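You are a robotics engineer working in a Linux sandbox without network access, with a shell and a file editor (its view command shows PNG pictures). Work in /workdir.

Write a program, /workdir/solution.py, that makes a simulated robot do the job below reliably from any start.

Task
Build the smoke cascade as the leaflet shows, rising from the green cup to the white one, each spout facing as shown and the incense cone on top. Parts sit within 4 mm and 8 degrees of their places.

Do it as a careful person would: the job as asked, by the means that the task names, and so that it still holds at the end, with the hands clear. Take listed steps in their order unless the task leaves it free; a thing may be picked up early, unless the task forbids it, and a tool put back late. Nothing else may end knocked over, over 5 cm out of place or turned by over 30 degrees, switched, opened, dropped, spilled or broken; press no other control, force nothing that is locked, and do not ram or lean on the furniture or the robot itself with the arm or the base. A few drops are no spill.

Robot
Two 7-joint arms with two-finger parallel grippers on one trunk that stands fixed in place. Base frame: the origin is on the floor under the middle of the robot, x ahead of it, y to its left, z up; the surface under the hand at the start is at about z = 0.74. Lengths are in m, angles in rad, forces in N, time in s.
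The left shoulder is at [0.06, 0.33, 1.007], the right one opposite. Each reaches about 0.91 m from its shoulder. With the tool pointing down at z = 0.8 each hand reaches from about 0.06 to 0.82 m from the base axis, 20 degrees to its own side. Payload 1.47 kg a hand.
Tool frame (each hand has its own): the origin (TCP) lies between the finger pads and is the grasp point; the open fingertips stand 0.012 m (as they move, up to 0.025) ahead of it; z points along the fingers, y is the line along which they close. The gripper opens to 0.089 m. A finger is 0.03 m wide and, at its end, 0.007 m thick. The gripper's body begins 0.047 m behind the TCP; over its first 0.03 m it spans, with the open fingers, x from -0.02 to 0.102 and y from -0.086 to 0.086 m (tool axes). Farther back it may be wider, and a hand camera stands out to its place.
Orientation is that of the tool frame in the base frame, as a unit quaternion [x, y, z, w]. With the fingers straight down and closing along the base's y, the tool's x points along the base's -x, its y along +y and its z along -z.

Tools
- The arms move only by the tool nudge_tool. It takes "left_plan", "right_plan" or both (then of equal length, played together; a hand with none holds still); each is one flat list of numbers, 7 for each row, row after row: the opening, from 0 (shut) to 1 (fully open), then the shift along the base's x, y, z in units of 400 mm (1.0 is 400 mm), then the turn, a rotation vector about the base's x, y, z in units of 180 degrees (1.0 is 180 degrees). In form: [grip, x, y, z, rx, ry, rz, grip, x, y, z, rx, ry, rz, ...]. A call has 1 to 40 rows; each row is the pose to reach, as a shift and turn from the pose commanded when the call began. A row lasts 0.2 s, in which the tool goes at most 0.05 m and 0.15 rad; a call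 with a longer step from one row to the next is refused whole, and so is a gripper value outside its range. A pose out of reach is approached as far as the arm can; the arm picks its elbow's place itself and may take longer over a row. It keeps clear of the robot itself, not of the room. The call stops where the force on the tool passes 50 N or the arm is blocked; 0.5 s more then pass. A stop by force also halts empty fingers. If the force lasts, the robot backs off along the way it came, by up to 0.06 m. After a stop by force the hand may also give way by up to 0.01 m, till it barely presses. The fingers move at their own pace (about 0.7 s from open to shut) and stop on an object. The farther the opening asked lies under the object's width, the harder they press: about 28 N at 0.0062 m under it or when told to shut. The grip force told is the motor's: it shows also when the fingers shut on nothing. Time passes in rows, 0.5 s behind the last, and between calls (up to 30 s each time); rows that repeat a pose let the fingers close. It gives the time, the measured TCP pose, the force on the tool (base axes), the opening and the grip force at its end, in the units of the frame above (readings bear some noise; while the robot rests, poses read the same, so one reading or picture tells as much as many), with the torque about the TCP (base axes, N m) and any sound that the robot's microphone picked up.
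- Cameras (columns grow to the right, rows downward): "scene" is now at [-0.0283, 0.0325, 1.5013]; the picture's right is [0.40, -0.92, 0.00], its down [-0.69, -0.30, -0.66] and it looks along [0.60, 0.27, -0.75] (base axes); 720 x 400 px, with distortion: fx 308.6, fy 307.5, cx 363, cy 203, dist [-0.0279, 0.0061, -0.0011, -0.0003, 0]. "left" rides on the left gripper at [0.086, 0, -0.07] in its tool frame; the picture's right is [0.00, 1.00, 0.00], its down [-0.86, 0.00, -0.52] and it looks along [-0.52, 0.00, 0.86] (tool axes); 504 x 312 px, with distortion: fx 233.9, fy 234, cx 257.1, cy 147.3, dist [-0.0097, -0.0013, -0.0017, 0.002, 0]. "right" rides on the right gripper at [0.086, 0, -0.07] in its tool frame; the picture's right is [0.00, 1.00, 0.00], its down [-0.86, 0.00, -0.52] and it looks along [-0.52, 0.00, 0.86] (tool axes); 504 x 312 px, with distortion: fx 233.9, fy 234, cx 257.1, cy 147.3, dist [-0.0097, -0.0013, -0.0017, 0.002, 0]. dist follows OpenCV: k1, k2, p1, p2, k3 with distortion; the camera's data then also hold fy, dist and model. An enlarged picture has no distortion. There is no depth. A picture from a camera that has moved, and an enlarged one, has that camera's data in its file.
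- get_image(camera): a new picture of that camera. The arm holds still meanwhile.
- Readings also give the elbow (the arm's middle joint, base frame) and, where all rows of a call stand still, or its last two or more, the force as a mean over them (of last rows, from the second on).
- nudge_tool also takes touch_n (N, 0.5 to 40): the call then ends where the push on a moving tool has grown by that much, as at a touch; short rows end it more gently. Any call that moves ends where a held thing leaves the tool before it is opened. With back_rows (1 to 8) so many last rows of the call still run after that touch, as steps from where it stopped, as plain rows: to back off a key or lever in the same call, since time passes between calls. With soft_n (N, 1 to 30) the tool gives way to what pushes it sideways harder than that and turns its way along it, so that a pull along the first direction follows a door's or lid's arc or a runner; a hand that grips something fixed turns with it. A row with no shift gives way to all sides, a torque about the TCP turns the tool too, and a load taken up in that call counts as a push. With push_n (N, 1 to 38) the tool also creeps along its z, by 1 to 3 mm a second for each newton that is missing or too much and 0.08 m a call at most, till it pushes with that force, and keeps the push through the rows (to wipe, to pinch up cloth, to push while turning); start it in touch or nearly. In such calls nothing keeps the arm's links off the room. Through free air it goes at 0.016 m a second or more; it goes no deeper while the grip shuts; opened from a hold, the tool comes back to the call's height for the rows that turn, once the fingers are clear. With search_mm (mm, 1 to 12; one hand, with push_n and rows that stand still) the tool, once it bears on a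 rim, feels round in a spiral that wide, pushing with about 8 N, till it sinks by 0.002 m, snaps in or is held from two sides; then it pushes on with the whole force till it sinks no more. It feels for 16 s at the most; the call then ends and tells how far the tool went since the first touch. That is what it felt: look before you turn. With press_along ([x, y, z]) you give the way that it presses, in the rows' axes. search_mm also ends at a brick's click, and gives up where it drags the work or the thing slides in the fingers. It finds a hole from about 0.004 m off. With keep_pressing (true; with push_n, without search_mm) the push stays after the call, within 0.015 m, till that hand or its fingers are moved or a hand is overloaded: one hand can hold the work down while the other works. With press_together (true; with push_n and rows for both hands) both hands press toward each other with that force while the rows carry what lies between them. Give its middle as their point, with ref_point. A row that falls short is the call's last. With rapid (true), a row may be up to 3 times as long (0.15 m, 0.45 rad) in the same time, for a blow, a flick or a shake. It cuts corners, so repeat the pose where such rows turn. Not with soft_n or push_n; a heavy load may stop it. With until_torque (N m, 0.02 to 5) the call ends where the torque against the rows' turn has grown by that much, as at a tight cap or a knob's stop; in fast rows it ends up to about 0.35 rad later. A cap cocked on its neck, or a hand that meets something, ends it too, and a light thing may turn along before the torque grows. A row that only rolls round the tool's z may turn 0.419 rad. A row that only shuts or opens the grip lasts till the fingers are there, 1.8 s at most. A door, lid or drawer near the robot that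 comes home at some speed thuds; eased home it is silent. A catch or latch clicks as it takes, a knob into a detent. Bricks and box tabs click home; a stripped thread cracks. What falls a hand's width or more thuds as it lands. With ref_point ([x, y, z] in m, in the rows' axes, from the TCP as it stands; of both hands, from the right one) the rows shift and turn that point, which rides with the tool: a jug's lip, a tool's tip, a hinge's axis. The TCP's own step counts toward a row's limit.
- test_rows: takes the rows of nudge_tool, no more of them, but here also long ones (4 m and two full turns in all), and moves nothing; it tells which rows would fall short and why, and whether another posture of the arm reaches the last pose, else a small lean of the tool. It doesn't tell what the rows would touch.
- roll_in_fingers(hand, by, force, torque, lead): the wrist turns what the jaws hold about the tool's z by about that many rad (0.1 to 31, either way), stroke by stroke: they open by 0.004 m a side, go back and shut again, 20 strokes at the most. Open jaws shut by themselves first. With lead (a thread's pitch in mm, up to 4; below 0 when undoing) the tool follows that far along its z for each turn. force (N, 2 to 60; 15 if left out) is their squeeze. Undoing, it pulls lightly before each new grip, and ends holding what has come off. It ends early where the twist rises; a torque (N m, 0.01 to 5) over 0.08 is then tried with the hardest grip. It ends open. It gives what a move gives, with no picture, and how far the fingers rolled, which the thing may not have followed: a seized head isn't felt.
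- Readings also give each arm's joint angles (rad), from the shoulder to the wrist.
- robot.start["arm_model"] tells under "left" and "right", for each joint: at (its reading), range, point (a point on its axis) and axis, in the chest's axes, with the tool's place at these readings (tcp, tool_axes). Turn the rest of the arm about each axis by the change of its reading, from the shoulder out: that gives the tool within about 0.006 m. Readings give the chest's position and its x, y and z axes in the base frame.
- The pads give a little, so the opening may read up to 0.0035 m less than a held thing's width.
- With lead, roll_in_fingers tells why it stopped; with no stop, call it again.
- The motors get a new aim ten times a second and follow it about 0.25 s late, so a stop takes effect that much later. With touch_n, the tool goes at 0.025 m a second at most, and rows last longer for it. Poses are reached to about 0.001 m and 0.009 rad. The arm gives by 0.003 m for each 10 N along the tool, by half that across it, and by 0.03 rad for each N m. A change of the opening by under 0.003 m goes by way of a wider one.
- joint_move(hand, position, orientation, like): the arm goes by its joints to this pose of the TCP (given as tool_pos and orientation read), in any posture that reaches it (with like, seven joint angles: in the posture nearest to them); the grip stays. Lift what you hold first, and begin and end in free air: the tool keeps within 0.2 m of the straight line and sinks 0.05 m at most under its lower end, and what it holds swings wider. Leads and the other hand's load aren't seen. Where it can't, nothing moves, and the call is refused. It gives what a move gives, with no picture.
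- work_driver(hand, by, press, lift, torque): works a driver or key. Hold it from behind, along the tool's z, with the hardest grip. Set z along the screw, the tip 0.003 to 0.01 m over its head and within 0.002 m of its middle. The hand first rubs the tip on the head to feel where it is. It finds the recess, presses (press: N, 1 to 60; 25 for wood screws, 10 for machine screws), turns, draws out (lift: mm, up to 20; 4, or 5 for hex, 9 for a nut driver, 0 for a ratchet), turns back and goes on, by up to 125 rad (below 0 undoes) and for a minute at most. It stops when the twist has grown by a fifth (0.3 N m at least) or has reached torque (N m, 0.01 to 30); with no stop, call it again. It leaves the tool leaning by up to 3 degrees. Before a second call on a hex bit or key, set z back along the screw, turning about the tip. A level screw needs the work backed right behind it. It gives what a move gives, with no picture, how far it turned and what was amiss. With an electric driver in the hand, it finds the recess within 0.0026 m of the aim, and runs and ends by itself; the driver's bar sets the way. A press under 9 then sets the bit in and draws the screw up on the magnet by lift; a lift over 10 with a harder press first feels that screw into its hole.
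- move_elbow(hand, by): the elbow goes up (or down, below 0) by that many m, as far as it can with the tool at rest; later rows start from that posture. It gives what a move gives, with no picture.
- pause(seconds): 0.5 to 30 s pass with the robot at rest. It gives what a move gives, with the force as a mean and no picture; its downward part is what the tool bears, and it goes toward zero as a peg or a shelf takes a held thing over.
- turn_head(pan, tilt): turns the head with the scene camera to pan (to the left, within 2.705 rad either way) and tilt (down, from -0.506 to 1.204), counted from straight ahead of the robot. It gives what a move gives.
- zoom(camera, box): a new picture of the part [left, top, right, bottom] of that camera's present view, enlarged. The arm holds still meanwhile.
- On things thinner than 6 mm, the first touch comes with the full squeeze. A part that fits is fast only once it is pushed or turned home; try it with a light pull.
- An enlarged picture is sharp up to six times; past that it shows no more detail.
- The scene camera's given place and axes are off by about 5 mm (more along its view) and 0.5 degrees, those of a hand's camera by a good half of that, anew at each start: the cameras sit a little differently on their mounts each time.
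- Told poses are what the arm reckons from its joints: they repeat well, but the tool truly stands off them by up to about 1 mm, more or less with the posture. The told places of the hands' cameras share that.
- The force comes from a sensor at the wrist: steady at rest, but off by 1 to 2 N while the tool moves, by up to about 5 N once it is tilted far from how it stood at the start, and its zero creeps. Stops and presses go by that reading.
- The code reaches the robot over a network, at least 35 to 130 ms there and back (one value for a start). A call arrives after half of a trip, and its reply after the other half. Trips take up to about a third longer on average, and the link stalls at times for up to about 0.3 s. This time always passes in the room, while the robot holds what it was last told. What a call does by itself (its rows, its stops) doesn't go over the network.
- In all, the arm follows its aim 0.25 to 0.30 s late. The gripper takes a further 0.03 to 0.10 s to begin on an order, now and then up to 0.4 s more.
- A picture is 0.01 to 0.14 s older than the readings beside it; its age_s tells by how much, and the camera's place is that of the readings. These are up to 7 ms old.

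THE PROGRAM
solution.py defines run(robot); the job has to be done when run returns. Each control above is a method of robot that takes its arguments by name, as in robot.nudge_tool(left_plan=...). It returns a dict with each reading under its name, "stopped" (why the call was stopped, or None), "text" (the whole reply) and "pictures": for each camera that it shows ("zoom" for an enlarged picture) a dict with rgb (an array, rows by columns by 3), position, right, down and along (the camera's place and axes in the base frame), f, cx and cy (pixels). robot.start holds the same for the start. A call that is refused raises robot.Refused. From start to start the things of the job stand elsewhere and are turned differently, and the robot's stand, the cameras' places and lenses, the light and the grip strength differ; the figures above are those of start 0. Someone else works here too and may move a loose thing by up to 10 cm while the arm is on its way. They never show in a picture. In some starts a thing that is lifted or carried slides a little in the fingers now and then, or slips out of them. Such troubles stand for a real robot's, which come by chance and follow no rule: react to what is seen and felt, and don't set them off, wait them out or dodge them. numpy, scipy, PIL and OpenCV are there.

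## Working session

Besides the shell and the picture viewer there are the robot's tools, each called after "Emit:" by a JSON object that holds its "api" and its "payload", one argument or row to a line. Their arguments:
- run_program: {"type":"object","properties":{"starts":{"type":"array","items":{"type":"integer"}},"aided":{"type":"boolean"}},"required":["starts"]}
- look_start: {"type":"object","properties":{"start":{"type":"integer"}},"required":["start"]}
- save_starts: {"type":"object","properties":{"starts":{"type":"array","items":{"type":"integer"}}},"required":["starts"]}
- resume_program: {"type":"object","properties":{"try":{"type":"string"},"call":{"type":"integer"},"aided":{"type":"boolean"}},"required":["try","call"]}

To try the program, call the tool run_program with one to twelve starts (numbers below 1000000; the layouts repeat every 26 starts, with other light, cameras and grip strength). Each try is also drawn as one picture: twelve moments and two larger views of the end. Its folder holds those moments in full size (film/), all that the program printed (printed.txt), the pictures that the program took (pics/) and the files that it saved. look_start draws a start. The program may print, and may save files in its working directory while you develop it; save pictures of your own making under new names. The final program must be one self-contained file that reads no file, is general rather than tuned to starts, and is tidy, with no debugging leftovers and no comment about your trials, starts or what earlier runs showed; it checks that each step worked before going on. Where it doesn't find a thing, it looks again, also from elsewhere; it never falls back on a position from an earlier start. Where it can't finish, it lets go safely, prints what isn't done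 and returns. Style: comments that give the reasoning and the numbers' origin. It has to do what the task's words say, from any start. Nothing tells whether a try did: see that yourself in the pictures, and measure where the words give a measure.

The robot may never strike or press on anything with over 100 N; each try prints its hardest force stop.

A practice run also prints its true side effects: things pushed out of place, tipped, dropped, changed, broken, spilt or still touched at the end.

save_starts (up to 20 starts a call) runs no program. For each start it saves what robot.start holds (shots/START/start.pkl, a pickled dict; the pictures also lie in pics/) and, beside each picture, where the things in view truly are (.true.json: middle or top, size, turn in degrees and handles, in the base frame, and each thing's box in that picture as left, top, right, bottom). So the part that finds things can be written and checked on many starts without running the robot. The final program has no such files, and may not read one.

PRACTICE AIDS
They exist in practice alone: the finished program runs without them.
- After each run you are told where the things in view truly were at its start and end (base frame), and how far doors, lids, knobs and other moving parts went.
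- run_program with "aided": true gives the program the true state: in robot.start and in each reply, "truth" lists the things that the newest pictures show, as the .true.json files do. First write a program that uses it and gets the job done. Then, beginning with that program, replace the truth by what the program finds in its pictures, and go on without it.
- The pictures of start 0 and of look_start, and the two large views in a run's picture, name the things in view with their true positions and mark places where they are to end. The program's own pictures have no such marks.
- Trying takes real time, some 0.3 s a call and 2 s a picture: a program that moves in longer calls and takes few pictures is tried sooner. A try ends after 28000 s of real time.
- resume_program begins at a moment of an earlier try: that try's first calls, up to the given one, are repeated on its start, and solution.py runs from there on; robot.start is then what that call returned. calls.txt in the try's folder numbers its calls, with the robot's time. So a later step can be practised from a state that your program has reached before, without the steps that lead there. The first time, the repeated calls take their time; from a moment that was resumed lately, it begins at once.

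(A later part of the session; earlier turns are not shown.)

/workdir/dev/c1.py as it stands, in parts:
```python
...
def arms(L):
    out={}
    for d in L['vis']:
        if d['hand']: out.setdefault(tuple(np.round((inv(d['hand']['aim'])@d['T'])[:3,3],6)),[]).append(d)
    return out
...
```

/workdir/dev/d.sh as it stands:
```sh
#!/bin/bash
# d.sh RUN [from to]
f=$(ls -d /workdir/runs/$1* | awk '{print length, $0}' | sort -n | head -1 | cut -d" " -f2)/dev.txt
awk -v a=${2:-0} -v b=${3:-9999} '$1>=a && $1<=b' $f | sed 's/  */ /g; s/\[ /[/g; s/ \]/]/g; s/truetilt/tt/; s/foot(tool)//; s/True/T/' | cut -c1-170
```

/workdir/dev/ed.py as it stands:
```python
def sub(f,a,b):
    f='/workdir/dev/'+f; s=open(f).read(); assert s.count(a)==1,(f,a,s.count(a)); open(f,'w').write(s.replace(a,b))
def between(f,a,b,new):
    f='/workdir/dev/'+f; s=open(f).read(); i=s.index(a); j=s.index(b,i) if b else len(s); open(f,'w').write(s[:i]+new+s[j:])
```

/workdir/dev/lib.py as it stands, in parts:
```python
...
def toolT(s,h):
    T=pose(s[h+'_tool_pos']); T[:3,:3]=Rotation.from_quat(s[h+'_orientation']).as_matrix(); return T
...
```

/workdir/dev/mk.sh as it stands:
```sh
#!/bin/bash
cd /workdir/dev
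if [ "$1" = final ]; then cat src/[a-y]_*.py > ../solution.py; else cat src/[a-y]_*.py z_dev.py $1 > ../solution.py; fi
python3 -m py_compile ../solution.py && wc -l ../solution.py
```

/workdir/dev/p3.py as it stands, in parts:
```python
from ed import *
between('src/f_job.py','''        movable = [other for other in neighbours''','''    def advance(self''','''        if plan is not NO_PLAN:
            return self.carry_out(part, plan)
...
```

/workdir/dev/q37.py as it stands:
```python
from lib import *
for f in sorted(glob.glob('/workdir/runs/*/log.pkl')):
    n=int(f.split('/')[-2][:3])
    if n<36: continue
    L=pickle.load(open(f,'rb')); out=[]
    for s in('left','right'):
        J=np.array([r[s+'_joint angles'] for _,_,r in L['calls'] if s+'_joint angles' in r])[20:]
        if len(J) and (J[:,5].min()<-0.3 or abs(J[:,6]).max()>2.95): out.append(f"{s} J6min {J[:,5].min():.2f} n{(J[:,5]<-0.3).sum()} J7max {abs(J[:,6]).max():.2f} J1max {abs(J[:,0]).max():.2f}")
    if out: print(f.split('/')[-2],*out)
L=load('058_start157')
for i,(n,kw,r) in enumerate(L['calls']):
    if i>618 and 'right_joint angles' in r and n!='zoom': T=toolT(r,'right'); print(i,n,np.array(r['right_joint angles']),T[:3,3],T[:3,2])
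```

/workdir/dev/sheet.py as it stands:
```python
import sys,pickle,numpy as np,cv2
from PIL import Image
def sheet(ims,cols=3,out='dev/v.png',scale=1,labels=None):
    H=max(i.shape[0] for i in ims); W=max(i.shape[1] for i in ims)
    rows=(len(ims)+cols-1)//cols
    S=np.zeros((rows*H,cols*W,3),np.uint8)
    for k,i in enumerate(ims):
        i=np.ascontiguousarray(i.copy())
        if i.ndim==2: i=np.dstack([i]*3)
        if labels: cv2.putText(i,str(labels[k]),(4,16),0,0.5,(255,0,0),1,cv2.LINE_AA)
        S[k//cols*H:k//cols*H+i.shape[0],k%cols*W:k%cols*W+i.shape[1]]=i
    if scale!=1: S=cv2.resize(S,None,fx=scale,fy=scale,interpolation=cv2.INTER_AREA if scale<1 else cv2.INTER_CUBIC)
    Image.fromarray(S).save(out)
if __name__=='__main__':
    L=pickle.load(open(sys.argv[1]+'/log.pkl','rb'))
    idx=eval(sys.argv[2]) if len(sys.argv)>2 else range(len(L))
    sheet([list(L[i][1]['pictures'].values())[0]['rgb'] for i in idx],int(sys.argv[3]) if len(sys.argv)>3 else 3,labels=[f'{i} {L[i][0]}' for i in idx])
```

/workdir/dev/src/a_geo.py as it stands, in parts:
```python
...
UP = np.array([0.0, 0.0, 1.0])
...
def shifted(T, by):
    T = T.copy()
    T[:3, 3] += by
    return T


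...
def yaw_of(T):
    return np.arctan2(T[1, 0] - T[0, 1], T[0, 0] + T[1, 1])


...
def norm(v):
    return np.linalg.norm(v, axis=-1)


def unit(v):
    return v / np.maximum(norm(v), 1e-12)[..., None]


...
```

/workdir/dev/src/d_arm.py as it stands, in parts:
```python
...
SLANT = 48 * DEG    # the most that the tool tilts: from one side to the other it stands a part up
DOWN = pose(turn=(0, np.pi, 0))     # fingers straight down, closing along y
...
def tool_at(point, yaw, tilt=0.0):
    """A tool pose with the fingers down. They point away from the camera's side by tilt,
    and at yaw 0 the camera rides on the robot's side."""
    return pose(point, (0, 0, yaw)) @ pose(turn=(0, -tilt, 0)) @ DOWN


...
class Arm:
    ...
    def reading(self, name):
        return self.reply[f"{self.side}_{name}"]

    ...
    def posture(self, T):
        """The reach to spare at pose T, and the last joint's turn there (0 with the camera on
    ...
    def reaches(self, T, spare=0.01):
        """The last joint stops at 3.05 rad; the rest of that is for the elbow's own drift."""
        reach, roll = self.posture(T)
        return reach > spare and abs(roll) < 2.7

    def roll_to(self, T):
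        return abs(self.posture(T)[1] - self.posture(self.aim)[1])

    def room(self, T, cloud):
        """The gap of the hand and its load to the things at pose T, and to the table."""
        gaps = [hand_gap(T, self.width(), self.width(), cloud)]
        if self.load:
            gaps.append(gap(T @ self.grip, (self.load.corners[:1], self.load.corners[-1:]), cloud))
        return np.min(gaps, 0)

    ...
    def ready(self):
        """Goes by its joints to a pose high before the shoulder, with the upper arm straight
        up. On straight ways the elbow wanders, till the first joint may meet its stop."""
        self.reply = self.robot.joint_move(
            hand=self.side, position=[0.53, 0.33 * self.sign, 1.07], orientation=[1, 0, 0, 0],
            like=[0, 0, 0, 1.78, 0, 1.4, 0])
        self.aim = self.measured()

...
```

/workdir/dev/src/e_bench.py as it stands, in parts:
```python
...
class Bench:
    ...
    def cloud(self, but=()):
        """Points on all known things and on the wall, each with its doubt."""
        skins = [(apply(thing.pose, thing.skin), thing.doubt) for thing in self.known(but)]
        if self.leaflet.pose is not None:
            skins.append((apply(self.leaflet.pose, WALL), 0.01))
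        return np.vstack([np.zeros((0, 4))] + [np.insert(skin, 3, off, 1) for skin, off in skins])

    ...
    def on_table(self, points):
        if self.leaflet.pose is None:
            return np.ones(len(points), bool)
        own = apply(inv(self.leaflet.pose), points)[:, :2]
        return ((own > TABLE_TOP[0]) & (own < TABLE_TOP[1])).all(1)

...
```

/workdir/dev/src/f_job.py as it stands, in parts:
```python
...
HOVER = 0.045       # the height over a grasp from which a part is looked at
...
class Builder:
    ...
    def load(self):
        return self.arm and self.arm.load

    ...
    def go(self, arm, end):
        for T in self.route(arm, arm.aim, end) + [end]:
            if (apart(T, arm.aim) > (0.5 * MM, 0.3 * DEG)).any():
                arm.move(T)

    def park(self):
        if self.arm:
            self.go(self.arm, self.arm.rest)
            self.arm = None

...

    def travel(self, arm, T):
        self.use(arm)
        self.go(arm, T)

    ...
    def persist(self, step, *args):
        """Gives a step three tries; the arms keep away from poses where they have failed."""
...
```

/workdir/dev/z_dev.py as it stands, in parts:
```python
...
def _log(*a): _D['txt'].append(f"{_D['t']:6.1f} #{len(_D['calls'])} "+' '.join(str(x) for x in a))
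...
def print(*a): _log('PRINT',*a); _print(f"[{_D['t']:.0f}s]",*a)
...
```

```bash
cd /workdir/dev; python3 q37.py 2>&1 | cut -c1-200; ./d.sh 058_start157 1580 1680 | head -40; cat z_dev.py | head -120
```

```text
042_start54 left J6min -0.81 n6 J7max 2.73 J1max 1.28
042_start55 right J6min -0.47 n5 J7max 2.57 J1max 2.15
052_start131 right J6min -0.32 n2 J7max 2.48 J1max 2.42
055_start137 right J6min -0.32 n2 J7max 2.31 J1max 1.26
058_start153 right J6min -0.70 n10 J7max 2.56 J1max 1.85
058_start155 right J6min -1.03 n6 J7max 1.93 J1max 1.59
058_start156 left J6min -0.84 n9 J7max 2.48 J1max 1.79
058_start157 right J6min -1.66 n23 J7max 3.07 J1max 2.31
619 nudge_tool [ 0.73  0.64 -0.09  1.15  0.05  1.35  2.21] [0.56 0.07 0.97] [ 0.  0. -1.]
621 nudge_tool [ 0.39 -0.99 -0.62  2.24 -0.52  1.77  0.67] [ 0.26 -0.52  1.09] [-0.   -0.01 -1.  ]
622 joint_move [ 0.39 -0.99 -0.62  2.24 -0.52  1.77  0.67] [ 0.26 -0.52  1.09] [-0. -0. -1.]
623 nudge_tool [ 0.39 -0.99 -0.62  2.24 -0.52  1.77  0.67] [ 0.26 -0.52  1.09] [-0. -0. -1.]
625 nudge_tool [ 0.39 -0.99 -0.62  2.24 -0.52  1.77  0.67] [ 0.26 -0.52  1.09] [-0. -0. -1.]
626 nudge_tool [ 0.39 -0.99 -0.62  2.24 -0.52  1.77  0.67] [ 0.26 -0.52  1.09] [-0. -0. -1.]
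627 nudge_tool [ 0.39 -0.99 -0.62  2.24 -0.52  1.77  0.67] [ 0.26 -0.52  1.09] [-0. -0. -1.]
629 nudge_tool [ 0.39 -0.99 -0.62  2.24 -0.52  1.77  0.67] [ 0.26 -0.52  1.09] [-0. -0. -1.]
630 nudge_tool [ 0.39 -0.99 -0.62  2.24 -0.52  1.77  0.67] [ 0.26 -0.52  1.09] [-0. -0. -1.]
631 nudge_tool [ 0.39 -0.99 -0.62  2.24 -0.52  1.77  0.67] [ 0.26 -0.52  1.09] [-0. -0. -1.]
632 nudge_tool [ 0.39 -0.99 -0.62  2.24 -0.52  1.77  0.67] [ 0.26 -0.52  1.09] [-0. -0. -1.]
633 nudge_tool [ 0.39 -0.99 -0.62  2.24 -0.52  1.77  0.67] [ 0.26 -0.52  1.09] [-0. -0. -1.]
634 nudge_tool [ 0.39 -0.99 -0.62  2.24 -0.52  1.77  0.67] [ 0.26 -0.52  1.09] [-0. -0. -1.]
635 nudge_tool [ 0.39 -0.99 -0.62  2.24 -0.52  1.77  0.67] [ 0.26 -0.52  1.09] [-0. -0. -1.]
636 nudge_tool [ 0.39 -0.99 -0.62  2.24 -0.52  1.77  0.67] [ 0.26 -0.52  1.09] [-0. -0. -1.]
637 nudge_tool [ 0.39 -0.99 -0.62  2.24 -0.52  1.77  0.67] [ 0.26 -0.52  1.09] [-0. -0. -1.]
638 nudge_tool [ 0.39 -0.99 -0.62  2.24 -0.52  1.77  0.67] [ 0.26 -0.52  1.09] [-0. -0. -1.]
639 nudge_tool [ 0.39 -0.99 -0.62  2.24 -0.52  1.77  0.67] [ 0.26 -0.52  1.09] [-0. -0. -1.]
640 nudge_tool [ 0.39 -0.99 -0.62  2.24 -0.52  1.77  0.67] [ 0.26 -0.52  1.09] [-0. -0. -1.]
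642 nudge_tool [ 0.39 -0.99 -0.62  2.24 -0.52  1.77  0.67] [ 0.26 -0.52  1.09] [-0. -0. -1.]
644 nudge_tool [ 0.39 -0.99 -0.62  2.24 -0.52  1.77  0.67] [ 0.26 -0.52  1.09] [-0. -0. -1.]
645 nudge_tool [ 0.39 -0.99 -0.62  2.24 -0.52  1.77  0.67] [ 0.26 -0.52  1.09] [-0. -0. -1.]
646 joint_move [ 0.02 -0.03 -0.02  1.78 -0.    1.4   0.  ] [ 0.53 -0.33  1.07] [-0.01 -0.   -1.  ]
647 nudge_tool [-1.31 -0.61  1.83  2.8  -0.38 -0.55  1.  ] [ 0.45 -0.12  0.81] [ 0.66  0.12 -0.74]
649 nudge_tool [-1.39 -0.69  1.94  2.78 -0.34 -0.62  1.03] [ 0.45 -0.12  0.79] [ 0.66  0.12 -0.74]
650 nudge_tool [-1.47 -0.79  2.05  2.76 -0.31 -0.69  1.07] [ 0.45 -0.12  0.77] [ 0.66  0.12 -0.74]
651 nudge_tool [-1.48 -0.78  2.04  2.75 -0.32 -0.69  1.07] [ 0.45 -0.12  0.77] [ 0.66  0.12 -0.74]
652 nudge_tool [-1.38 -0.67  1.92  2.78 -0.35 -0.6   1.02] [ 0.45 -0.12  0.8 ] [ 0.66  0.12 -0.74]
653 nudge_tool [-1.26 -0.56  1.77  2.8  -0.38 -0.5   0.97] [ 0.45 -0.12  0.82] [ 0.66  0.12 -0.74]
654 nudge_tool [-2.2  -1.09  1.87  1.81 -1.66 -1.65  3.06] [ 0.48 -0.14  0.86] [-0.09  0.53 -0.85]
655 pause [-2.2  -1.09  1.86  1.81 -1.66 -1.65  3.06] [ 0.48 -0.14  0.86] [-0.09  0.53 -0.85]
656 nudge_tool [-2.2  -1.08  1.85  1.81 -1.67 -1.65  3.07] [ 0.48 -0.14  0.86] [-0.09  0.52 -0.85]
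657 pause [-2.2  -1.08  1.85  1.81 -1.67 -1.65  3.07] [ 0.48 -0.14  0.86] [-0.09  0.52 -0.85]
658 nudge_tool [-2.18 -1.07  1.84  1.82 -1.67 -1.65  3.06] [ 0.48 -0.14  0.87] [-0.08  0.51 -0.86]
659 pause [-2.18 -1.07  1.84  1.82 -1.67 -1.65  3.06] [ 0.48 -0.14  0.87] [-0.08  0.51 -0.86]
660 nudge_tool [-2.22 -1.12  1.86  1.78 -1.63 -1.65  3.06] [ 0.49 -0.14  0.85] [-0.07  0.51 -0.86]
661 nudge_tool [-2.25 -1.12  1.94  1.78 -1.64 -1.59  3.04] [ 0.49 -0.14  0.83] [-0.08  0.51 -0.85]
662 nudge_tool [-2.31 -1.05  2.07  1.78 -1.7  -1.47  3.03] [ 0.49 -0.14  0.81] [-0.08  0.51 -0.85]
663 nudge_tool [-2.31 -1.05  2.07  1.78 -1.7  -1.47  3.03] [ 0.49 -0.14  0.81] [-0.08  0.51 -0.85]
664 nudge_tool [-2.22 -1.12  1.86  1.77 -1.63 -1.66  3.07] [ 0.49 -0.14  0.85] [-0.08  0.51 -0.85]
665 nudge_tool [-2.22 -1.12  1.86  1.77 -1.63 -1.65  3.07] [ 0.49 -0.14  0.85] [-0.08  0.51 -0.85]
666 pause [-2.22 -1.12  1.86  1.77 -1.63 -1.65  3.07] [ 0.49 -0.14  0.85] [-0.08  0.51 -0.85]
667 nudge_tool [-2.21 -1.11  1.84  1.78 -1.64 -1.66  3.06] [ 0.49 -0.14  0.86] [-0.07  0.51 -0.86]
668 pause [-2.21 -1.11  1.84  1.78 -1.64 -1.66  3.07] [ 0.49 -0.14  0.86] [-0.07  0.51 -0.86]
669 nudge_tool [-2.21 -1.08  1.85  1.79 -1.66 -1.65  3.06] [ 0.49 -0.14  0.87] [-0.07  0.52 -0.85]
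670 pause [-2.21 -1.08  1.85  1.78 -1.66 -1.66  3.06] [ 0.49 -0.14  0.87] [-0.07  0.52 -0.85]
1597.3 #631 lower 25.0 left 0.4 F[0.5, 0.0, 0.3] side[0.2 -0.]
1608.9 #637 lower 30.0 left 9.8 F[0.8, -0.4, 0.4] touch side[-0.1 -0.1]
1619.2 #644 v241 pin longest stem T 2.6s lean90 up0.0 err [0.3 0.9 0.] 0.2 tt 90 50:0.31 89:0.85 91:0.85 62:0.35 91:0.85 89:0.85 61:0.32 60:0.34 94:0.43
1619.2 #644 PLAN longest stem right c7.4 w12 tilt-42 post[50.3 0.7] -> [480. -120.] tilt48 lean0 3.6s
1640.8 #651 lower 25.0 left 0.4 F[0.3, 0.4, -1.1] side[-0.2 0.1]
1650.5 #656 MOVEFAIL [492. -140.7 875.4 -126.5 73. 56.3] [480. -136.6 860. -141.7 50.8 21.2] [-2.204, -1.089, 1.864, 1.812, -1.655, -1.651, 3.06] (np.float64(0.1928376254
1650.5 #656 PRINT Trying again: the right arm: it fell short.
1650.5 #656 STATE
1653.4 #658 MOVEFAIL [480. -136.6 1067. -169.4 60.7 0.] [479.5 -137.1 863.7 -142. 51. 20.9] [-2.196, -1.084, 1.854, 1.812, -1.665, -1.651, 3.067] (np.float64(0.1554843586
1653.4 #658 PRINT Trying again: the right arm: it fell short.
1653.4 #658 STATE
1656.2 #660 MOVEFAIL [479.5 -137.1 1067. -169.4 60.8 0.] [478.8 -138.1 867.3 -142.5 50.9 19.9] [-2.183, -1.075, 1.84, 1.824, -1.67, -1.646, 3.063] (np.float64(0.156003466
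1656.2 #660 PRINT Stopped: the right arm: it fell short.
1661.7 #663 lower 30.0 left 10.5 F[0.6, -0.1, -0.5] touch side[-0.7 0.3]
1667.4 #667 MOVEFAIL [491.3 -137.3 934.1 -142.5 50.9 19.9] [489.9 -138.4 853.3 -142.5 50.7 20.1] [-2.222, -1.124, 1.861, 1.772, -1.634, -1.653, 3.067] (np.float64(0.20251
1667.4 #667 PRINT Trying again: the right arm: it fell short.
1670.2 #669 MOVEFAIL [489.9 -138.4 933.3 -142.5 50.7 20.1] [488.7 -139. 862.8 -142.4 50.5 19.4] [-2.21, -1.107, 1.843, 1.782, -1.642, -1.658, 3.067] (np.float64(0.2013964
1670.2 #669 PRINT Trying again: the right arm: it fell short.
1673.0 #671 MOVEFAIL [488.7 -139. 912.8 -142.4 50.5 19.4] [487.4 -140.2 870.2 -142.3 49.8 19.4] [-2.211, -1.08, 1.847, 1.785, -1.663, -1.655, 3.061] (np.float64(0.1919024
1673.0 #671 PRINT The arm is not parked: the right arm: it fell short.
1673.0 #671 PRINT Not fitted: longest stem, white cup, collar, incense cone.
1673.0 #671 real 2102


# ================================================================ development only
import pickle,time,traceback
np.set_printoptions(precision=1,suppress=True,linewidth=220)
_D={'txt':[],'calls':[],'vis':[],'truth':[],'states':{},'t':0,'b':None}
def _log(*a): _D['txt'].append(f"{_D['t']:6.1f} #{len(_D['calls'])} "+' '.join(str(x) for x in a))
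def _six(T): return np.r_[T[:3,3]*1000,turn_between(np.eye(4),T)/DEG]
_print=print
def print(*a): _log('PRINT',*a); _print(f"[{_D['t']:.0f}s]",*a)
def _pack(r): return {**r,'pictures':{k:{**v,'rgb':cv2.imencode('.png',v['rgb'])[1]} for k,v in r.get('pictures',{}).items()}}
class _Rec:
    def __init__(s,robot): _D['tape']=[_pack(robot.start)]; s.robot=robot; s.start=robot.start; s.Refused=robot.Refused
    def __getattr__(s,n):
        def f(**kw):
            r=getattr(s.robot,n)(**kw); _D['tape'].append((n,kw,_pack(r))); _D['calls'].append((n,kw,{k:v for k,v in r.items() if k!='pictures'})); _D['t']=r.get('time',_D['t'])
            if 'truth' in r: _D['truth']=r['truth']
            for l in r['text'].split('\n'):
                if any(w in l for w in('sound','heard','thud','click','crack')): _log('TEXT',l)
            if r.get('stopped') and 'as much as was asked' not in r['stopped']: _log('STOP',r['stopped'])
            return r
        return f
def _true(t,T):
    for x in _D['truth']:
        if x['name'].replace(' spouted','').replace('black ','').replace('brass cone ','')==t.name and norm(np.array(x['centre'])-t.middle(T))<0.15:
            if t.name=='leaflet': return ''
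            return f"err {(apply(T,t.corners.mean(0))-x['centre'])*1000} {wrap(yaw_of(T)-x['yaw']*DEG,t.period or 1e-9)/DEG:.1f} truetilt {x['tilt']}"
    return ''
def _snap(kind,view,name,extra=None):
    B=_D['b'].bench; a=_D['b'].arm
    _D['vis'].append(dict(kind=kind,name=name,png=cv2.imencode('.png',view.rgb.astype(np.uint8))[1],T=view.T,f=view.f,c=view.centre,t=_D['t'],
        state={t.name:(t.pose,t.doubt,t.on and t.on.name) for t in B.things},hand=view.hand and dict(width=a.width(),aim=a.aim,load=a.load and a.load.name,grip=a.grip),truth=_D['truth'],extra=extra))
    return _D['vis'][-1]
def _wrap(cls,name):
    def deco(g):
        f=getattr(cls,name); setattr(cls,name,lambda *a,**k:g(f,*a,**k))
    return deco
@_wrap(Bench,'settle')
def _(f,*a): _D['settle']=f(*a); return _D['settle']
@_wrap(Bench,'track')
def _(f,s,view,t,*a):
    d=_snap('track',view,t.name); P=t.pose; r=f(s,view,t,*a); T,sc,sh=_D['settle']; d['out']=t.pose if r else T
    _log(f"v{len(_D['vis'])-1} track {t.name} {r} m{sc:.2f} sh{sh:.2f} d{(t.top(d['out'])-t.top(P))[:2]*1000} {turn_between(P,d['out'])[2]/DEG:.1f}",_true(t,d['out'])); return r
@_wrap(Bench,'find')
def _(f,s,views,t,c,reach,*k):
    ds=[_snap('find',v,t.name,(c,reach)) for v in views] if k or t.name in('basin','leaflet','stem holder') else []
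    t0=time.time(); r=f(s,views,t,c,reach,*k)
    for d in ds: d['out']=t.pose if r else None
    _log(f"v{len(_D['vis'])-1} find {t.name} {r} {time.time()-t0:.1f}s",f"lean{lean_of(t.pose)/DEG:.0f} "+_true(t,t.pose) if r else ''); return r
@_wrap(Bench,'tumble')
def _(f,*a): r=f(*a); _D.setdefault('tumbles',[]).append(r); return r
@_wrap(Bench,'pin_down')
def _(f,s,views,t):
    ds=[_snap('pin',v,t.name) for v in views]; t0=time.time(); _D['tumbles']=[]; r=f(s,views,t); T=t.pose if r else max(_D['tumbles'],key=lambda x:x[1])[0]
    for d in ds: d['out']=T
    _log(f"v{len(_D['vis'])-2} pin {t.name} {r} {time.time()-t0:.1f}s lean{lean_of(T)/DEG:.0f} up{(T-t.laid(T))[2,3]*1000:.1f}",_true(t,T),' '.join(f'{lean_of(P)/DEG:.0f}:{m:.2f}' for P,m in _D['tumbles'])); return r
@_wrap(Builder,'check_grip')
def _(f,s,arm,view,**k):
    d=_snap('grip',view,arm.load.name); G=arm.grip; d['out']=arm.aim@G; f(s,arm,view,**k); d['out']=arm.aim@arm.grip; p=arm.load
    _log(f"v{len(_D['vis'])-1} grip {p.name} w{arm.width()*1000:.1f} m{match(view,p.mesh,d['out'],view.hand[:-1])[0]:.2f} foot(tool){(arm.grip-G)[:3,3]*1000} {turn_between(G,arm.grip)/DEG}",_true(p,d['out']))
def _plan(f,s,p,*a):
    t0=time.time(); r=f(s,p,*a)
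    if r is NO_PLAN: _log('PLAN',p.name,'NONE',f"{time.time()-t0:.1f}s"); return r
    T=r.start@r.hold; tl=lambda T:round(np.arcsin(-T[2,0])/DEG)
    _log(f"PLAN {p.name} {r.arm.side} c{r.cost:.1f} w{r.width*1000:.0f} tilt{tl(T)} post{np.array(r.arm.posture(T))*[1000,1]}",'' if r.place is None else f"-> {r.place[:2,3]*1000} tilt{tl(r.place@r.hold)} lean{lean_of(r.place)/DEG:.0f}",f"{time.time()-t0:.1f}s"); return r
_wrap(Builder,'plan')(_plan); _wrap(Builder,'plan_turn')(_plan)
@_wrap(Bench,'in_place')
def _(f,s,views,p):
    r=f(s,views,p); m,h=np.array([match(v,p.mesh,p.pose,s.blockers(v,p,p.pose)) for v in views]).T
    _log('AUDIT',len(views),p.name,r,f"{m@h/(h.sum()+1e-9):.2f}/{h.sum():.1f}"); return r
@_wrap(Arm,'lower')
def _(f,s,depth,force):
    r=f(s,depth,force); _log(f"lower {depth*1000:.1f} left {r*1000:.1f} F{s.reading('wrist_force')} {'touch' if s.reply['stopped'] else ''} side{s.aim[:3,:2].T@(s.measured()-s.aim)[:3,3]*1000}"); return r
@_wrap(Arm,'ease')
def _(f,s,h,zero):
    n=len(_D['calls']); A=s.aim; r=f(s,h,zero); C=[c[2] for c in _D['calls'][n:]]
    _log(f"ease left {r*1000:.1f} side{A[:3,:2].T@(s.aim-A)[:3,3]*1000}",' '.join(f"{(c[s.side+'_tool_pos'][2]+s.offset[2]-h)*1000:.0f}"+(f"/{norm(c[s.side+'_wrist_force']-zero):.0f}" if norm(c[s.side+'_wrist_force']-zero)>1.5 else '') for c in C)); return r
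def _state(b):
    return dict(things={t.name:(t.pose,t.doubt,t.on and t.on.name,t.last) for t in b.bench.things},spots=b.spots,origins={p.name:p.origin for p in b.bench.parts},arm=b.arm and b.arm.side,
        arms=[dict(mount=a.mount,offset=a.offset,aim=a.aim,opening=a.opening,grip=a.grip,reply={k:v for k,v in a.reply.items() if k!='pictures'},load=a.load and a.load.name) for a in b.arms],
        cams={k:{**v,'rgb':np.zeros(v['rgb'].shape,bool)} for k,v in b.robot.start['pictures'].items()})
@_wrap(Builder,'recover')
def _(f,s,*a,**k): _D['states'][len(_D['calls'])]=_state(s); _log('STATE'); return f(s,*a,**k)
@_wrap(Builder,'advance')
def _(f,s,*a): _D['states'][len(_D['calls'])]=_state(s); return f(s,*a)
@_wrap(Arm,'move')
def _(f,s,T,*a,**k):
    try: f(s,T,*a,**k)
    except Trouble: _log('MOVEFAIL',_six(T),_six(s.aim),s.reading('joint angles'),s.posture(T)); raise
    if norm(np.array(s.reading('wrist_force')))>8: _log('FORCE',s.reading('wrist_force'))
@_wrap(Arm,'calibrate')
def _(f,s): r=f(s); _log('calib',s.side,r,_six(inv(MOUNT)@s.mount)); return r
def _tb(f,s,*a):
    try: return f(s,*a)
    except (Trouble,StopIteration): raise
    except Exception: _log(traceback.format_exc()); _print(traceback.format_exc()[-600:]); raise
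for _n in('survey','build'): _wrap(Builder,_n)(_tb)
@_wrap(Builder,'__init__')
def _(f,s,robot): _D['b']=s; f(s,robot)
_run=run
def run(robot):
    t0=time.time()
    try: _run(_Rec(robot))
    except Exception: _log(traceback.format_exc()); _print(traceback.format_exc()[-600:])
    finally:
        _log('real',round(time.time()-t0)); open('dev.txt','w').write('\n'.join(_D['txt'])+'\n'); pickle.dump({k:_D[k] for k in('calls','vis','states')},open('log.pkl','wb')); pickle.dump(_D['tape'],open('tape.pkl','wb'))
@_wrap(Builder,'drag')
def _(f,s,p,arm,T,sh): _log('PLAN drag',p.name,arm.side,sh*1000); return f(s,p,arm,T,sh)
@_wrap(Builder,'tow')
def _(f,s,p,plan,sh): _log('PLAN tow by',p.name,plan.arm.side,f'c{plan.cost:.1f}',sh*1000); return f(s,p,plan,sh)
```

```bash
cd /workdir/dev; cp -r src src_v3_tidy; cat > e1.py <<'EOF'
from ed import *
sub('src/d_arm.py','''    def roll_to(self, T):
''','''    def bent_back(self):
        """A hand that is near its shoulder and tilted away from it bends the wrist the other way
        than posture() has it. Turned like that, the last two joints run into their stops."""
        return self.reading("joint angles")[5] < -0.2

    def roll_to(self, T):
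''')
between('src/f_job.py','    def park(self):','    def travel(self, arm, T):','''    def draw_in(self, arm):
        """Gives an arm a fresh posture while its hand stays over the table."""
        out = (arm.aim[:3, 3] - arm.shoulder) * [1, 1, 0]
        point = arm.shoulder + unit(out) * min(norm(out), 0.5) + UP * 0.06
        unturned = shifted(arm.aim, point - arm.aim[:3, 3])
        self.go(arm, unturned if arm.bent_back() else tool_at(point, yaw_of(arm.aim @ DOWN)))
        arm.ready()

    def park(self):
        if self.arm:
            if self.arm.bent_back():
                self.draw_in(self.arm)
            self.go(self.arm, self.arm.rest)
            self.arm = None

    def use(self, arm, afresh=False):
        """Makes this the arm at work. One whose first joint nears its stop starts afresh."""
        afresh = afresh or abs(arm.reading("joint angles")[0]) > 2.2
        if self.arm is arm and (arm.bent_back() or (afresh and arm.load)):
            self.draw_in(arm)
        elif self.arm is not arm or afresh:
            self.park()
            self.arm = arm
            arm.ready()

''')
EOF
python3 e1.py; awk 'length>100' src/*.py; grep -n "self.use(\|\.park()" src/f_job.py
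python3 - <<'EOF'
import pickle
s=pickle.load(open('/workdir/shots/0/start.pkl','rb'))
for j in s['arm_model']['right']['joints'] if 'joints' in s['arm_model']['right'] else [s['arm_model']['right']]: print(j)
EOF
```

```text
97:            self.park()
102:        self.use(arm)
109:        self.park()
254:        self.park()
770:            self.use(arm, afresh=True)
817:        self.park()
{'at': [0.50265, 0.02793, 0.10071, 1.91306, -0.00297, 1.19974, -2.53719], 'range': [[-3.05433, 3.05433], [-2.02458, 2.05949], [-3.05433, 3.05433], [-0.05236, 3.15905], [-3.05433, 3.05433], [-1.65806, 3.10669], [-3.05433, 3.05433]], 'point': [[0.06, -0.33, 0.0], [0.06, -0.33, 0.0], [0.0672, -0.3261, 0.2929], [0.1104, -0.2963, 0.2914], [0.3963, -0.0991, 0.2398], [0.3963, -0.0991, 0.2398], [0.4589, -0.0559, 0.1429]], 'axis': [[0.0, 0.0, 1.0], [-0.4817, 0.8763, 0.0], [0.0245, 0.0134, 0.9996], [-0.5673, 0.8235, 0.0028], [0.7671, 0.5298, -0.3617], [-0.5682, 0.8229, 0.0001], [0.0008, 0.0006, -1.0]], 'slides': [False, False, False, False, False, False, False], 'tcp': [0.459, -0.0558, -0.0069], 'tool_axes': [[-1.0, 0.0001, -0.0008], [0.0001, 1.0, 0.0006], [0.0008, 0.0006, -1.0]]}
```

```bash
cd /workdir/dev; cat > x13.py <<'EOF'
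# motion-only test: close-in, outward tilted poses followed by any tilted pose
def _run(robot):
    b=Builder(robot)
    for a in b.arms: b.persist(b.stand_by,a)
    b.persist(b.survey)
    rng=np.random.default_rng(int(abs(robot.start['head pan, tilt'][0])*1e4)); cloud=b.bench.cloud()
    def pick(arm,close):
        for _ in range(20000):
            p=np.r_[rng.uniform(.3,.75),rng.uniform(-.5,.5),rng.uniform(.79,.86)]
            T=tool_at(p,rng.uniform(-np.pi,np.pi),rng.choice([-1,1])*rng.uniform(.4,SLANT))
            if not b.bench.on_table(p[None])[0]: continue
            z=T[:3,2]; span=T[:3,3]-0.247*z-arm.shoulder
            if close and (norm(span)>0.36 or z@unit((p-arm.shoulder)*[1,1,0])<0.4): continue
            if arm.reaches(T) and arm.reaches(shifted(T,UP*HOVER)) and (arm.room(T,cloud)>(0.012,0.015)).all(): return T
    bad=0;n=0;bent=0
    for k in range(14):
        arm=b.arms[k//7]; A,B=pick(arm,True),pick(arm,False)
        if A is None: _log('no A'); continue
        try:
            b.travel(arm,A); j=np.array(arm.reading('joint angles')); bent+=j[5]<-0.2
            b.travel(arm,B); n+=1
            _log('OK',arm.side,(j*100).round(),(np.array(arm.reading('joint angles'))*100).round())
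        except b.troubles as e:
            bad+=1; print(k,arm.side,e,arm.reading('joint angles'))
    print('pairs',n,'bent',bent,'bad',bad)
    b.persist(b.wind_up)
EOF
./mk.sh x13.py
```

```text
2380 ../solution.py
```

Emit:
{"api": "run_program", "payload": {
  "starts": [157,158,159,160],
  "aided": true
}}

```text
start 157: the program ran to its end; ended at 249 s after 91 calls; force stops 0; side effects: none; picture: runs/059_start157/film.png
truly, at the start (base frame, m): black basin middle [0.533, 0.076, 0.753], turned 177.0 degrees; shortest stem middle [0.689, 0.221, 0.773], turned -84.0 degrees; green spouted cup middle [0.474, -0.322, 0.756], turned -121.0 degrees; short stem middle [0.68, 0.312, 0.785], turned -84.0 degrees; yellow spouted cup middle [0.691, 0.082, 0.756], turned -146.0 degrees; long stem middle [0.693, 0.175, 0.797], turned -84.0 degrees; blue spouted cup middle [0.478, -0.15, 0.756], turned -138.0 degrees; longest stem middle [0.684, 0.267, 0.809], turned -84.0 degrees; white spouted cup middle [0.77, 0.301, 0.756], turned -88.0 degrees; brass cone collar middle [0.589, -0.097, 0.753], turned 38.0 degrees; incense cone middle [0.704, -0.149, 0.758], turned -106.0 degrees; raw paste bar middle [0.452, 0.845, 0.746], turned -90.0 degrees; raw paste bar middle [0.405, 0.845, 0.746], turned -90.0 degrees; raw paste bar middle [0.499, 0.845, 0.746], turned -90.0 degrees; raw paste bar middle [0.546, 0.845, 0.746], turned -90.0 degrees; wooden punch middle [0.595, 0.845, 0.756], turned -90.0 degrees
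truly, at the end (base frame, m): black basin middle [0.533, 0.076, 0.753], turned 177.0 degrees; shortest stem middle [0.689, 0.221, 0.773], turned -84.0 degrees; green spouted cup middle [0.474, -0.322, 0.756], turned -121.0 degrees; short stem middle [0.68, 0.312, 0.785], turned -84.0 degrees; yellow spouted cup middle [0.691, 0.082, 0.756], turned -146.0 degrees; long stem middle [0.693, 0.175, 0.797], turned -84.0 degrees; blue spouted cup middle [0.478, -0.15, 0.756], turned -138.0 degrees; longest stem middle [0.684, 0.267, 0.809], turned -84.0 degrees; white spouted cup middle [0.77, 0.301, 0.756], turned -88.0 degrees; brass cone collar middle [0.589, -0.097, 0.753], turned 38.0 degrees; incense cone middle [0.704, -0.149, 0.758], turned -106.0 degrees
[243s] pairs 14 bent 3 bad 0

start 158: the program ran to its end; ended at 258 s after 89 calls; force stops 0; side effects: none; picture: runs/059_start158/film.png
truly, at the start (base frame, m): black basin middle [0.673, -0.003, 0.753], turned -168.0 degrees; shortest stem middle [0.734, 0.214, 0.773], turned -58.0 degrees; green spouted cup middle [0.611, -0.187, 0.756], turned -101.0 degrees; short stem middle [0.685, 0.293, 0.785], turned -58.0 degrees; yellow spouted cup middle [0.553, 0.23, 0.756], turned 165.0 degrees; long stem middle [0.758, 0.175, 0.797], turned -58.0 degrees; blue spouted cup middle [0.513, -0.295, 0.756], turned 1.0 degrees; longest stem middle [0.709, 0.254, 0.809], turned -58.0 degrees; white spouted cup middle [0.485, 0.025, 0.756], turned -123.0 degrees; brass cone collar middle [0.501, -0.174, 0.753], turned 120.0 degrees; incense cone middle [0.732, -0.158, 0.758], turned -73.0 degrees; raw paste bar middle [0.455, 0.845, 0.746], turned -90.0 degrees; raw paste bar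 middle [0.502, 0.845, 0.746], turned -90.0 degrees; raw paste bar middle [0.549, 0.845, 0.746], turned -90.0 degrees; raw paste bar middle [0.596, 0.845, 0.746], turned -90.0 degrees; wooden punch middle [0.645, 0.845, 0.756], turned -90.0 degrees
truly, at the end (base frame, m): black basin middle [0.673, -0.003, 0.753], turned -168.0 degrees; shortest stem middle [0.734, 0.214, 0.773], turned -58.0 degrees; green spouted cup middle [0.611, -0.187, 0.756], turned -101.0 degrees; short stem middle [0.685, 0.293, 0.785], turned -58.0 degrees; yellow spouted cup middle [0.553, 0.23, 0.756], turned 165.0 degrees; long stem middle [0.758, 0.175, 0.797], turned -58.0 degrees; blue spouted cup middle [0.513, -0.295, 0.756], turned 1.0 degrees; longest stem middle [0.709, 0.254, 0.809], turned -58.0 degrees; white spouted cup middle [0.485, 0.025, 0.756], turned -123.0 degrees; brass cone collar middle [0.501, -0.174, 0.753], turned 120.0 degrees; incense cone middle [0.732, -0.158, 0.758], turned -73.0 degrees
[251s] pairs 14 bent 1 bad 0

start 159: the program ran to its end; ended at 291 s after 103 calls; force stops 0; side effects: none; picture: runs/059_start159/film.png
truly, at the start (base frame, m): black basin middle [0.601, 0.014, 0.753], turned -90.0 degrees; shortest stem middle [0.638, 0.227, 0.773], turned -91.0 degrees; green spouted cup middle [0.463, -0.358, 0.756], turned 118.0 degrees; short stem middle [0.64, 0.319, 0.785], turned -91.0 degrees; yellow spouted cup middle [0.544, 0.318, 0.756], turned 152.0 degrees; long stem middle [0.637, 0.181, 0.797], turned -91.0 degrees; blue spouted cup middle [0.454, -0.08, 0.756], turned 10.0 degrees; longest stem middle [0.639, 0.273, 0.809], turned -91.0 degrees; white spouted cup middle [0.444, 0.273,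 0.756], turned -47.0 degrees; brass cone collar middle [0.552, -0.132, 0.753], turned -26.0 degrees; incense cone middle [0.505, -0.284, 0.758], turned -10.0 degrees; stem holder middle [0.638, 0.25, 0.752], turned -91.0 degrees; leaflet middle [0.802, -0.069, 0.873], turned -89.0 degrees
truly, at the end (base frame, m): black basin middle [0.601, 0.014, 0.753], turned -90.0 degrees; shortest stem middle [0.638, 0.227, 0.773], turned -91.0 degrees; green spouted cup middle [0.463, -0.358, 0.756], turned 118.0 degrees; short stem middle [0.64, 0.319, 0.785], turned -91.0 degrees; yellow spouted cup middle [0.544, 0.318, 0.756], turned 152.0 degrees; long stem middle [0.637, 0.181, 0.797], turned -91.0 degrees; blue spouted cup middle [0.454, -0.08, 0.756], turned 10.0 degrees; longest stem middle [0.639, 0.273, 0.809], turned -91.0 degrees; white spouted cup middle [0.444, 0.273, 0.756], turned -47.0 degrees; brass cone collar middle [0.552, -0.132, 0.753], turned -26.0 degrees; incense cone middle [0.505, -0.284, 0.758], turned -10.0 degrees
[287s] pairs 14 bent 5 bad 0

start 160: the program ran to its end; ended at 249 s after 90 calls; force stops 0; side effects: none; picture: runs/059_start160/film.png
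truly, at the start (base frame, m): black basin middle [0.654, 0.03, 0.753], turned -89.0 degrees; shortest stem middle [0.677, 0.256, 0.773], turned -103.0 degrees; green spouted cup middle [0.601, -0.247, 0.756], turned -119.0 degrees; short stem middle [0.698, 0.345, 0.785], turned -103.0 degrees; yellow spouted cup middle [0.468, 0.01, 0.756], turned -93.0 degrees; long stem middle [0.667, 0.211, 0.797], turned -103.0 degrees; blue spouted cup middle [0.57, -0.141, 0.756], turned 161.0 degrees; longest stem middle [0.688, 0.301, 0.809], turned -103.0 degrees; white spouted cup middle [0.581, 0.291, 0.756], turned -24.0 degrees; brass cone collar middle [0.642, -0.364, 0.753], turned -153.0 degrees; incense cone middle [0.713, -0.121, 0.758], turned -159.0 degrees; stem holder middle [0.682, 0.278, 0.752], turned -103.0 degrees
truly, at the end (base frame, m): black basin middle [0.654, 0.03, 0.753], turned -89.0 degrees; shortest stem middle [0.677, 0.256, 0.773], turned -103.0 degrees; green spouted cup middle [0.601, -0.247, 0.756], turned -119.0 degrees; short stem middle [0.698, 0.345, 0.785], turned -103.0 degrees; yellow spouted cup middle [0.468, 0.01, 0.756], turned -93.0 degrees; long stem middle [0.667, 0.211, 0.797], turned -103.0 degrees; blue spouted cup middle [0.57, -0.141, 0.756], turned 161.0 degrees; longest stem middle [0.688, 0.301, 0.809], turned -103.0 degrees; white spouted cup middle [0.581, 0.291, 0.756], turned -24.0 degrees; brass cone collar middle [0.642, -0.364, 0.753], turned -153.0 degrees; incense cone middle [0.713, -0.121, 0.758], turned -159.0 degrees
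[142s] 5 left the left arm: it fell short [-2.066, 2.053, 1.513, 2.496, -2.021, 1.122, 3.058]
[145s] 6 left the left arm: it fell short [-2.065, 2.053, 1.511, 2.498, -2.023, 1.122, 3.061]
[245s] pairs 12 bent 2 bad 2
```

```bash
cd /workdir/dev; ./d.sh 059_start160 60 250 | grep -v "track\|find" | head -30; cat > q38.py <<'EOF'
from lib import *
L=load('059_start160')
np.set_printoptions(precision=2,suppress=True,linewidth=200)
for i,(n,kw,r) in enumerate(L['calls']):
    if 95<r.get('time',0)<160 and n!='zoom': T=toolT(r,'left'); print(i,n[:5],r['time'],np.array(r['left_joint angles']),T[:3,3],T[:3,2],T[:3,0])
EOF
python3 q38.py
```

```text
 76.9 #40 OK left [13. 0. 40. 252. 160. 44. 101.] [-16. 7. 3. 250. 47. 116. -274.]
 88.6 #42 OK left [-21. 9. 16. 249. -146. 45. 210.] [-44. 5. 28. 256. 133. 71. 79.]
 108.0 #47 OK left [-96. -32. 216. 275. 84. -39. 4.] [75. 62. 55. 173. -71. 126. -60.]
 127.8 #54 OK left [-74. 50. 122. 274. 3. -35. -76.] [-34. 18. 79. 253. -192. 57. -76.]
 141.5 #58 MOVEFAIL [540. 466.3 844.4 17.6 132.9 -7.5] [538. 458.5 843.8 31.3 130.4 -1.] [-2.066, 2.053, 1.513, 2.496, -2.021, 1.122, 3.058] (np.float64(0.094130080630275
 141.5 #58 PRINT 5 left the left arm: it fell short [-2.066, 2.053, 1.513, 2.496, -2.021, 1.122, 3.058]
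 145.2 #60 MOVEFAIL [556.2 390.9 843.8 31.3 130.4 -1.] [537.9 457.8 843.8 31.3 130.4 -1.] [-2.065, 2.053, 1.511, 2.498, -2.023, 1.122, 3.061] (np.float64(0.08335174070394
 145.2 #60 PRINT 6 left the left arm: it fell short [-2.065, 2.053, 1.511, 2.498, -2.023, 1.122, 3.061]
 166.2 #66 OK right [24. 19. 26. 248. 157. 32. 96.] [9. -42. 3. 286. -57. 77. -120.]
 180.9 #68 OK right [15. 8. 8. 244. 159. 28. 119.] [24. 39. 22. 198. -2. 124. 15.]
 190.3 #72 OK right [26. 6. -0. 264. -160. 58. 244.] [44. 44. 23. 192. -87. 78. 180.]
 199.1 #75 OK right [25. 1. -1. 261. -142. 46. 215.] [78. 74. 44. 156. -99. 50. 103.]
 211.0 #80 OK right [-152. 71. 106. 227. -277. -17. 160.] [55. 80. -40. 126. -251. -62. 260.]
 226.8 #85 OK right [3. -11. 52. 266. -137. 61. 224.] [-46. 69. 54. 163. 19. 69. 186.]
 244.9 #89 OK right [-148. 27. 237. 274. -149. 66. -105.] [-162. -9. 216. 257. -107. 19. 154.]
 244.9 #89 PRINT pairs 12 bent 2 bad 2
 249.0 #90 real 214
43 nudge 96.6 [-0.96 -0.32  2.16  2.75  0.84 -0.39  0.04] [0.36 0.01 0.83] [ 0.61 -0.24 -0.75] [ 0.7  -0.28  0.66]
44 nudge 99.3 [-0.19 -1.02  0.93  2.51  0.83  0.74 -0.11] [0.36 0.01 1.07] [ 0.61 -0.24 -0.75] [ 0.7  -0.28  0.66]
45 joint 102.1 [-0.04 -0.04  0.04  1.79  0.    1.39 -0.  ] [0.53 0.33 1.07] [ 0. -0. -1.] [ 1. -0.  0.]
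46 nudge 108.0 [ 0.75  0.62  0.55  1.73 -0.71  1.26 -0.6 ] [ 0.32 -0.12  0.82] [ 0.26  0.35 -0.9 ] [-0.54 -0.72 -0.44]
47 nudge 112.0 [-0.93  0.44  1.42  2.75  0.02 -0.27 -0.7 ] [0.43 0.06 0.85] [ 0.34 -0.56 -0.76] [ 0.39 -0.64  0.66]
48 nudge 113.1 [-0.74  0.5   1.22  2.74  0.03 -0.35 -0.76] [0.43 0.06 0.82] [ 0.34 -0.56 -0.76] [ 0.39 -0.64  0.66]
49 nudge 114.7 [-0.92  0.44  1.41  2.75  0.01 -0.27 -0.69] [0.43 0.06 0.85] [ 0.34 -0.56 -0.76] [ 0.39 -0.64  0.66]
50 nudge 116.8 [-1.88  0.61  2.48  2.5  -0.13  0.48 -0.36] [0.43 0.06 1.06] [ 0.34 -0.56 -0.76] [ 0.39 -0.65  0.65]
51 joint 120.5 [-0.32 -0.03  0.31  1.78  0.01  1.4  -0.01] [0.53 0.33 1.07] [-0.  0. -1.] [ 1.  0. -0.]
52 nudge 126.7 [-0.28  0.06  0.72  2.54 -1.82  0.47 -0.84] [0.49 0.17 0.83] [ 0.68  0.14 -0.72] [-0.71 -0.14 -0.69]
53 nudge 127.8 [-0.34  0.18  0.79  2.53 -1.92  0.57 -0.76] [0.49 0.17 0.81] [ 0.68  0.14 -0.72] [-0.7  -0.14 -0.7 ]
54 nudge 129.6 [-0.36  0.07  0.8   2.54 -1.82  0.48 -0.84] [0.49 0.17 0.83] [ 0.68  0.14 -0.72] [-0.7  -0.14 -0.7 ]
55 nudge 138.4 [-1.96  1.43  1.42  2.49 -1.98  0.63  2.98] [0.53 0.43 0.84] [ 0.7  -0.15 -0.7 ] [-0.39  0.74 -0.54]
56 nudge 139.8 [-2.07  2.06  1.51  2.5  -2.02  1.12  3.06] [0.54 0.46 0.84] [ 0.7  -0.18 -0.7 ] [-0.6   0.38 -0.7 ]
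57 pause 141.5 [-2.07  2.05  1.51  2.5  -2.02  1.12  3.06] [0.54 0.46 0.84] [ 0.7  -0.18 -0.7 ] [-0.6   0.38 -0.7 ]
58 nudge 143.5 [-2.06  2.05  1.51  2.5  -2.02  1.12  3.06] [0.54 0.46 0.84] [ 0.69 -0.18 -0.7 ] [-0.6   0.38 -0.7 ]
59 pause 145.2 [-2.06  2.05  1.51  2.5  -2.02  1.12  3.06] [0.54 0.46 0.84] [ 0.7  -0.18 -0.7 ] [-0.6   0.38 -0.7 ]
60 nudge 149.8 [-2.14  1.41  2.51  2.17 -0.79  2.17  1.13] [0.26 0.52 1.09] [-0.  0. -1.] [ 0.72  0.69 -0.  ]
61 joint 151.8 [-2.14  1.41  2.5   2.17 -0.79  2.17  1.13] [0.26 0.52 1.09] [-0. -0. -1.] [ 0.72  0.69 -0.  ]
62 nudge 156.4 [-2.14  1.41  2.5   2.17 -0.79  2.17  1.13] [0.26 0.52 1.09] [-0.  0. -1.] [ 0.72  0.69 -0.  ]
63 nudge 157.5 [-2.14  1.41  2.5   2.17 -0.79  2.17  1.13] [0.26 0.52 1.09] [-0.  0. -1.] [ 0.72  0.69 -0.  ]
64 nudge 159.2 [-2.14  1.41  2.5   2.17 -0.79  2.17  1.13] [0.26 0.52 1.09] [-0.  0. -1.] [ 0.72  0.69 -0.  ]
```

```bash
cd /workdir/dev; ./mk.sh final; cp ../solution.py final_v4.py; diff final_v3.py final_v4.py
```

```text
2244 ../solution.py
701a702,706
>     def bent_back(self):
>         """A hand that is near its shoulder and tilted away from it bends the wrist the other way
>         than posture() has it. Turned like that, the last two joints run into their stops."""
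>         return self.reading("joint angles")[5] < -0.2
> 
1480a1486,1493
>     def draw_in(self, arm):
>         """Gives an arm a fresh posture while its hand stays over the table."""
>         out = (arm.aim[:3, 3] - arm.shoulder) * [1, 1, 0]
>         point = arm.shoulder + unit(out) * min(norm(out), 0.5) + UP * 0.06
>         unturned = shifted(arm.aim, point - arm.aim[:3, 3])
>         self.go(arm, unturned if arm.bent_back() else tool_at(point, yaw_of(arm.aim @ DOWN)))
>         arm.ready()
> 
1482a1496,1497
>             if self.arm.bent_back():
>                 self.draw_in(self.arm)
1488,1494c1503,1507
<         if afresh or self.arm is not arm or abs(arm.reading("joint angles")[0]) > 2.2:
<             if self.load():         # it is only drawn in and lifted, so as to stay over the table
<                 out = (arm.aim[:3, 3] - arm.shoulder) * [1, 1, 0]
<                 point = arm.shoulder + unit(out) * min(norm(out), 0.5) + UP * 0.06
<                 self.go(arm, tool_at(point, yaw_of(arm.aim @ DOWN)))
<             else:
<                 self.park()
---
>         afresh = afresh or abs(arm.reading("joint angles")[0]) > 2.2
>         if self.arm is arm and (arm.bent_back() or (afresh and arm.load)):
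>             self.draw_in(arm)
>         elif self.arm is not arm or afresh:
>             self.park()
1792a1806,1807
>         if stands(part.pose):
>             return None
1808c1823
<             if stands(part.pose) or (gaps < (gaps[0] + 5 * MM) * way).any():
---
>             if (gaps < (gaps[0] + 5 * MM) * way).any():
```

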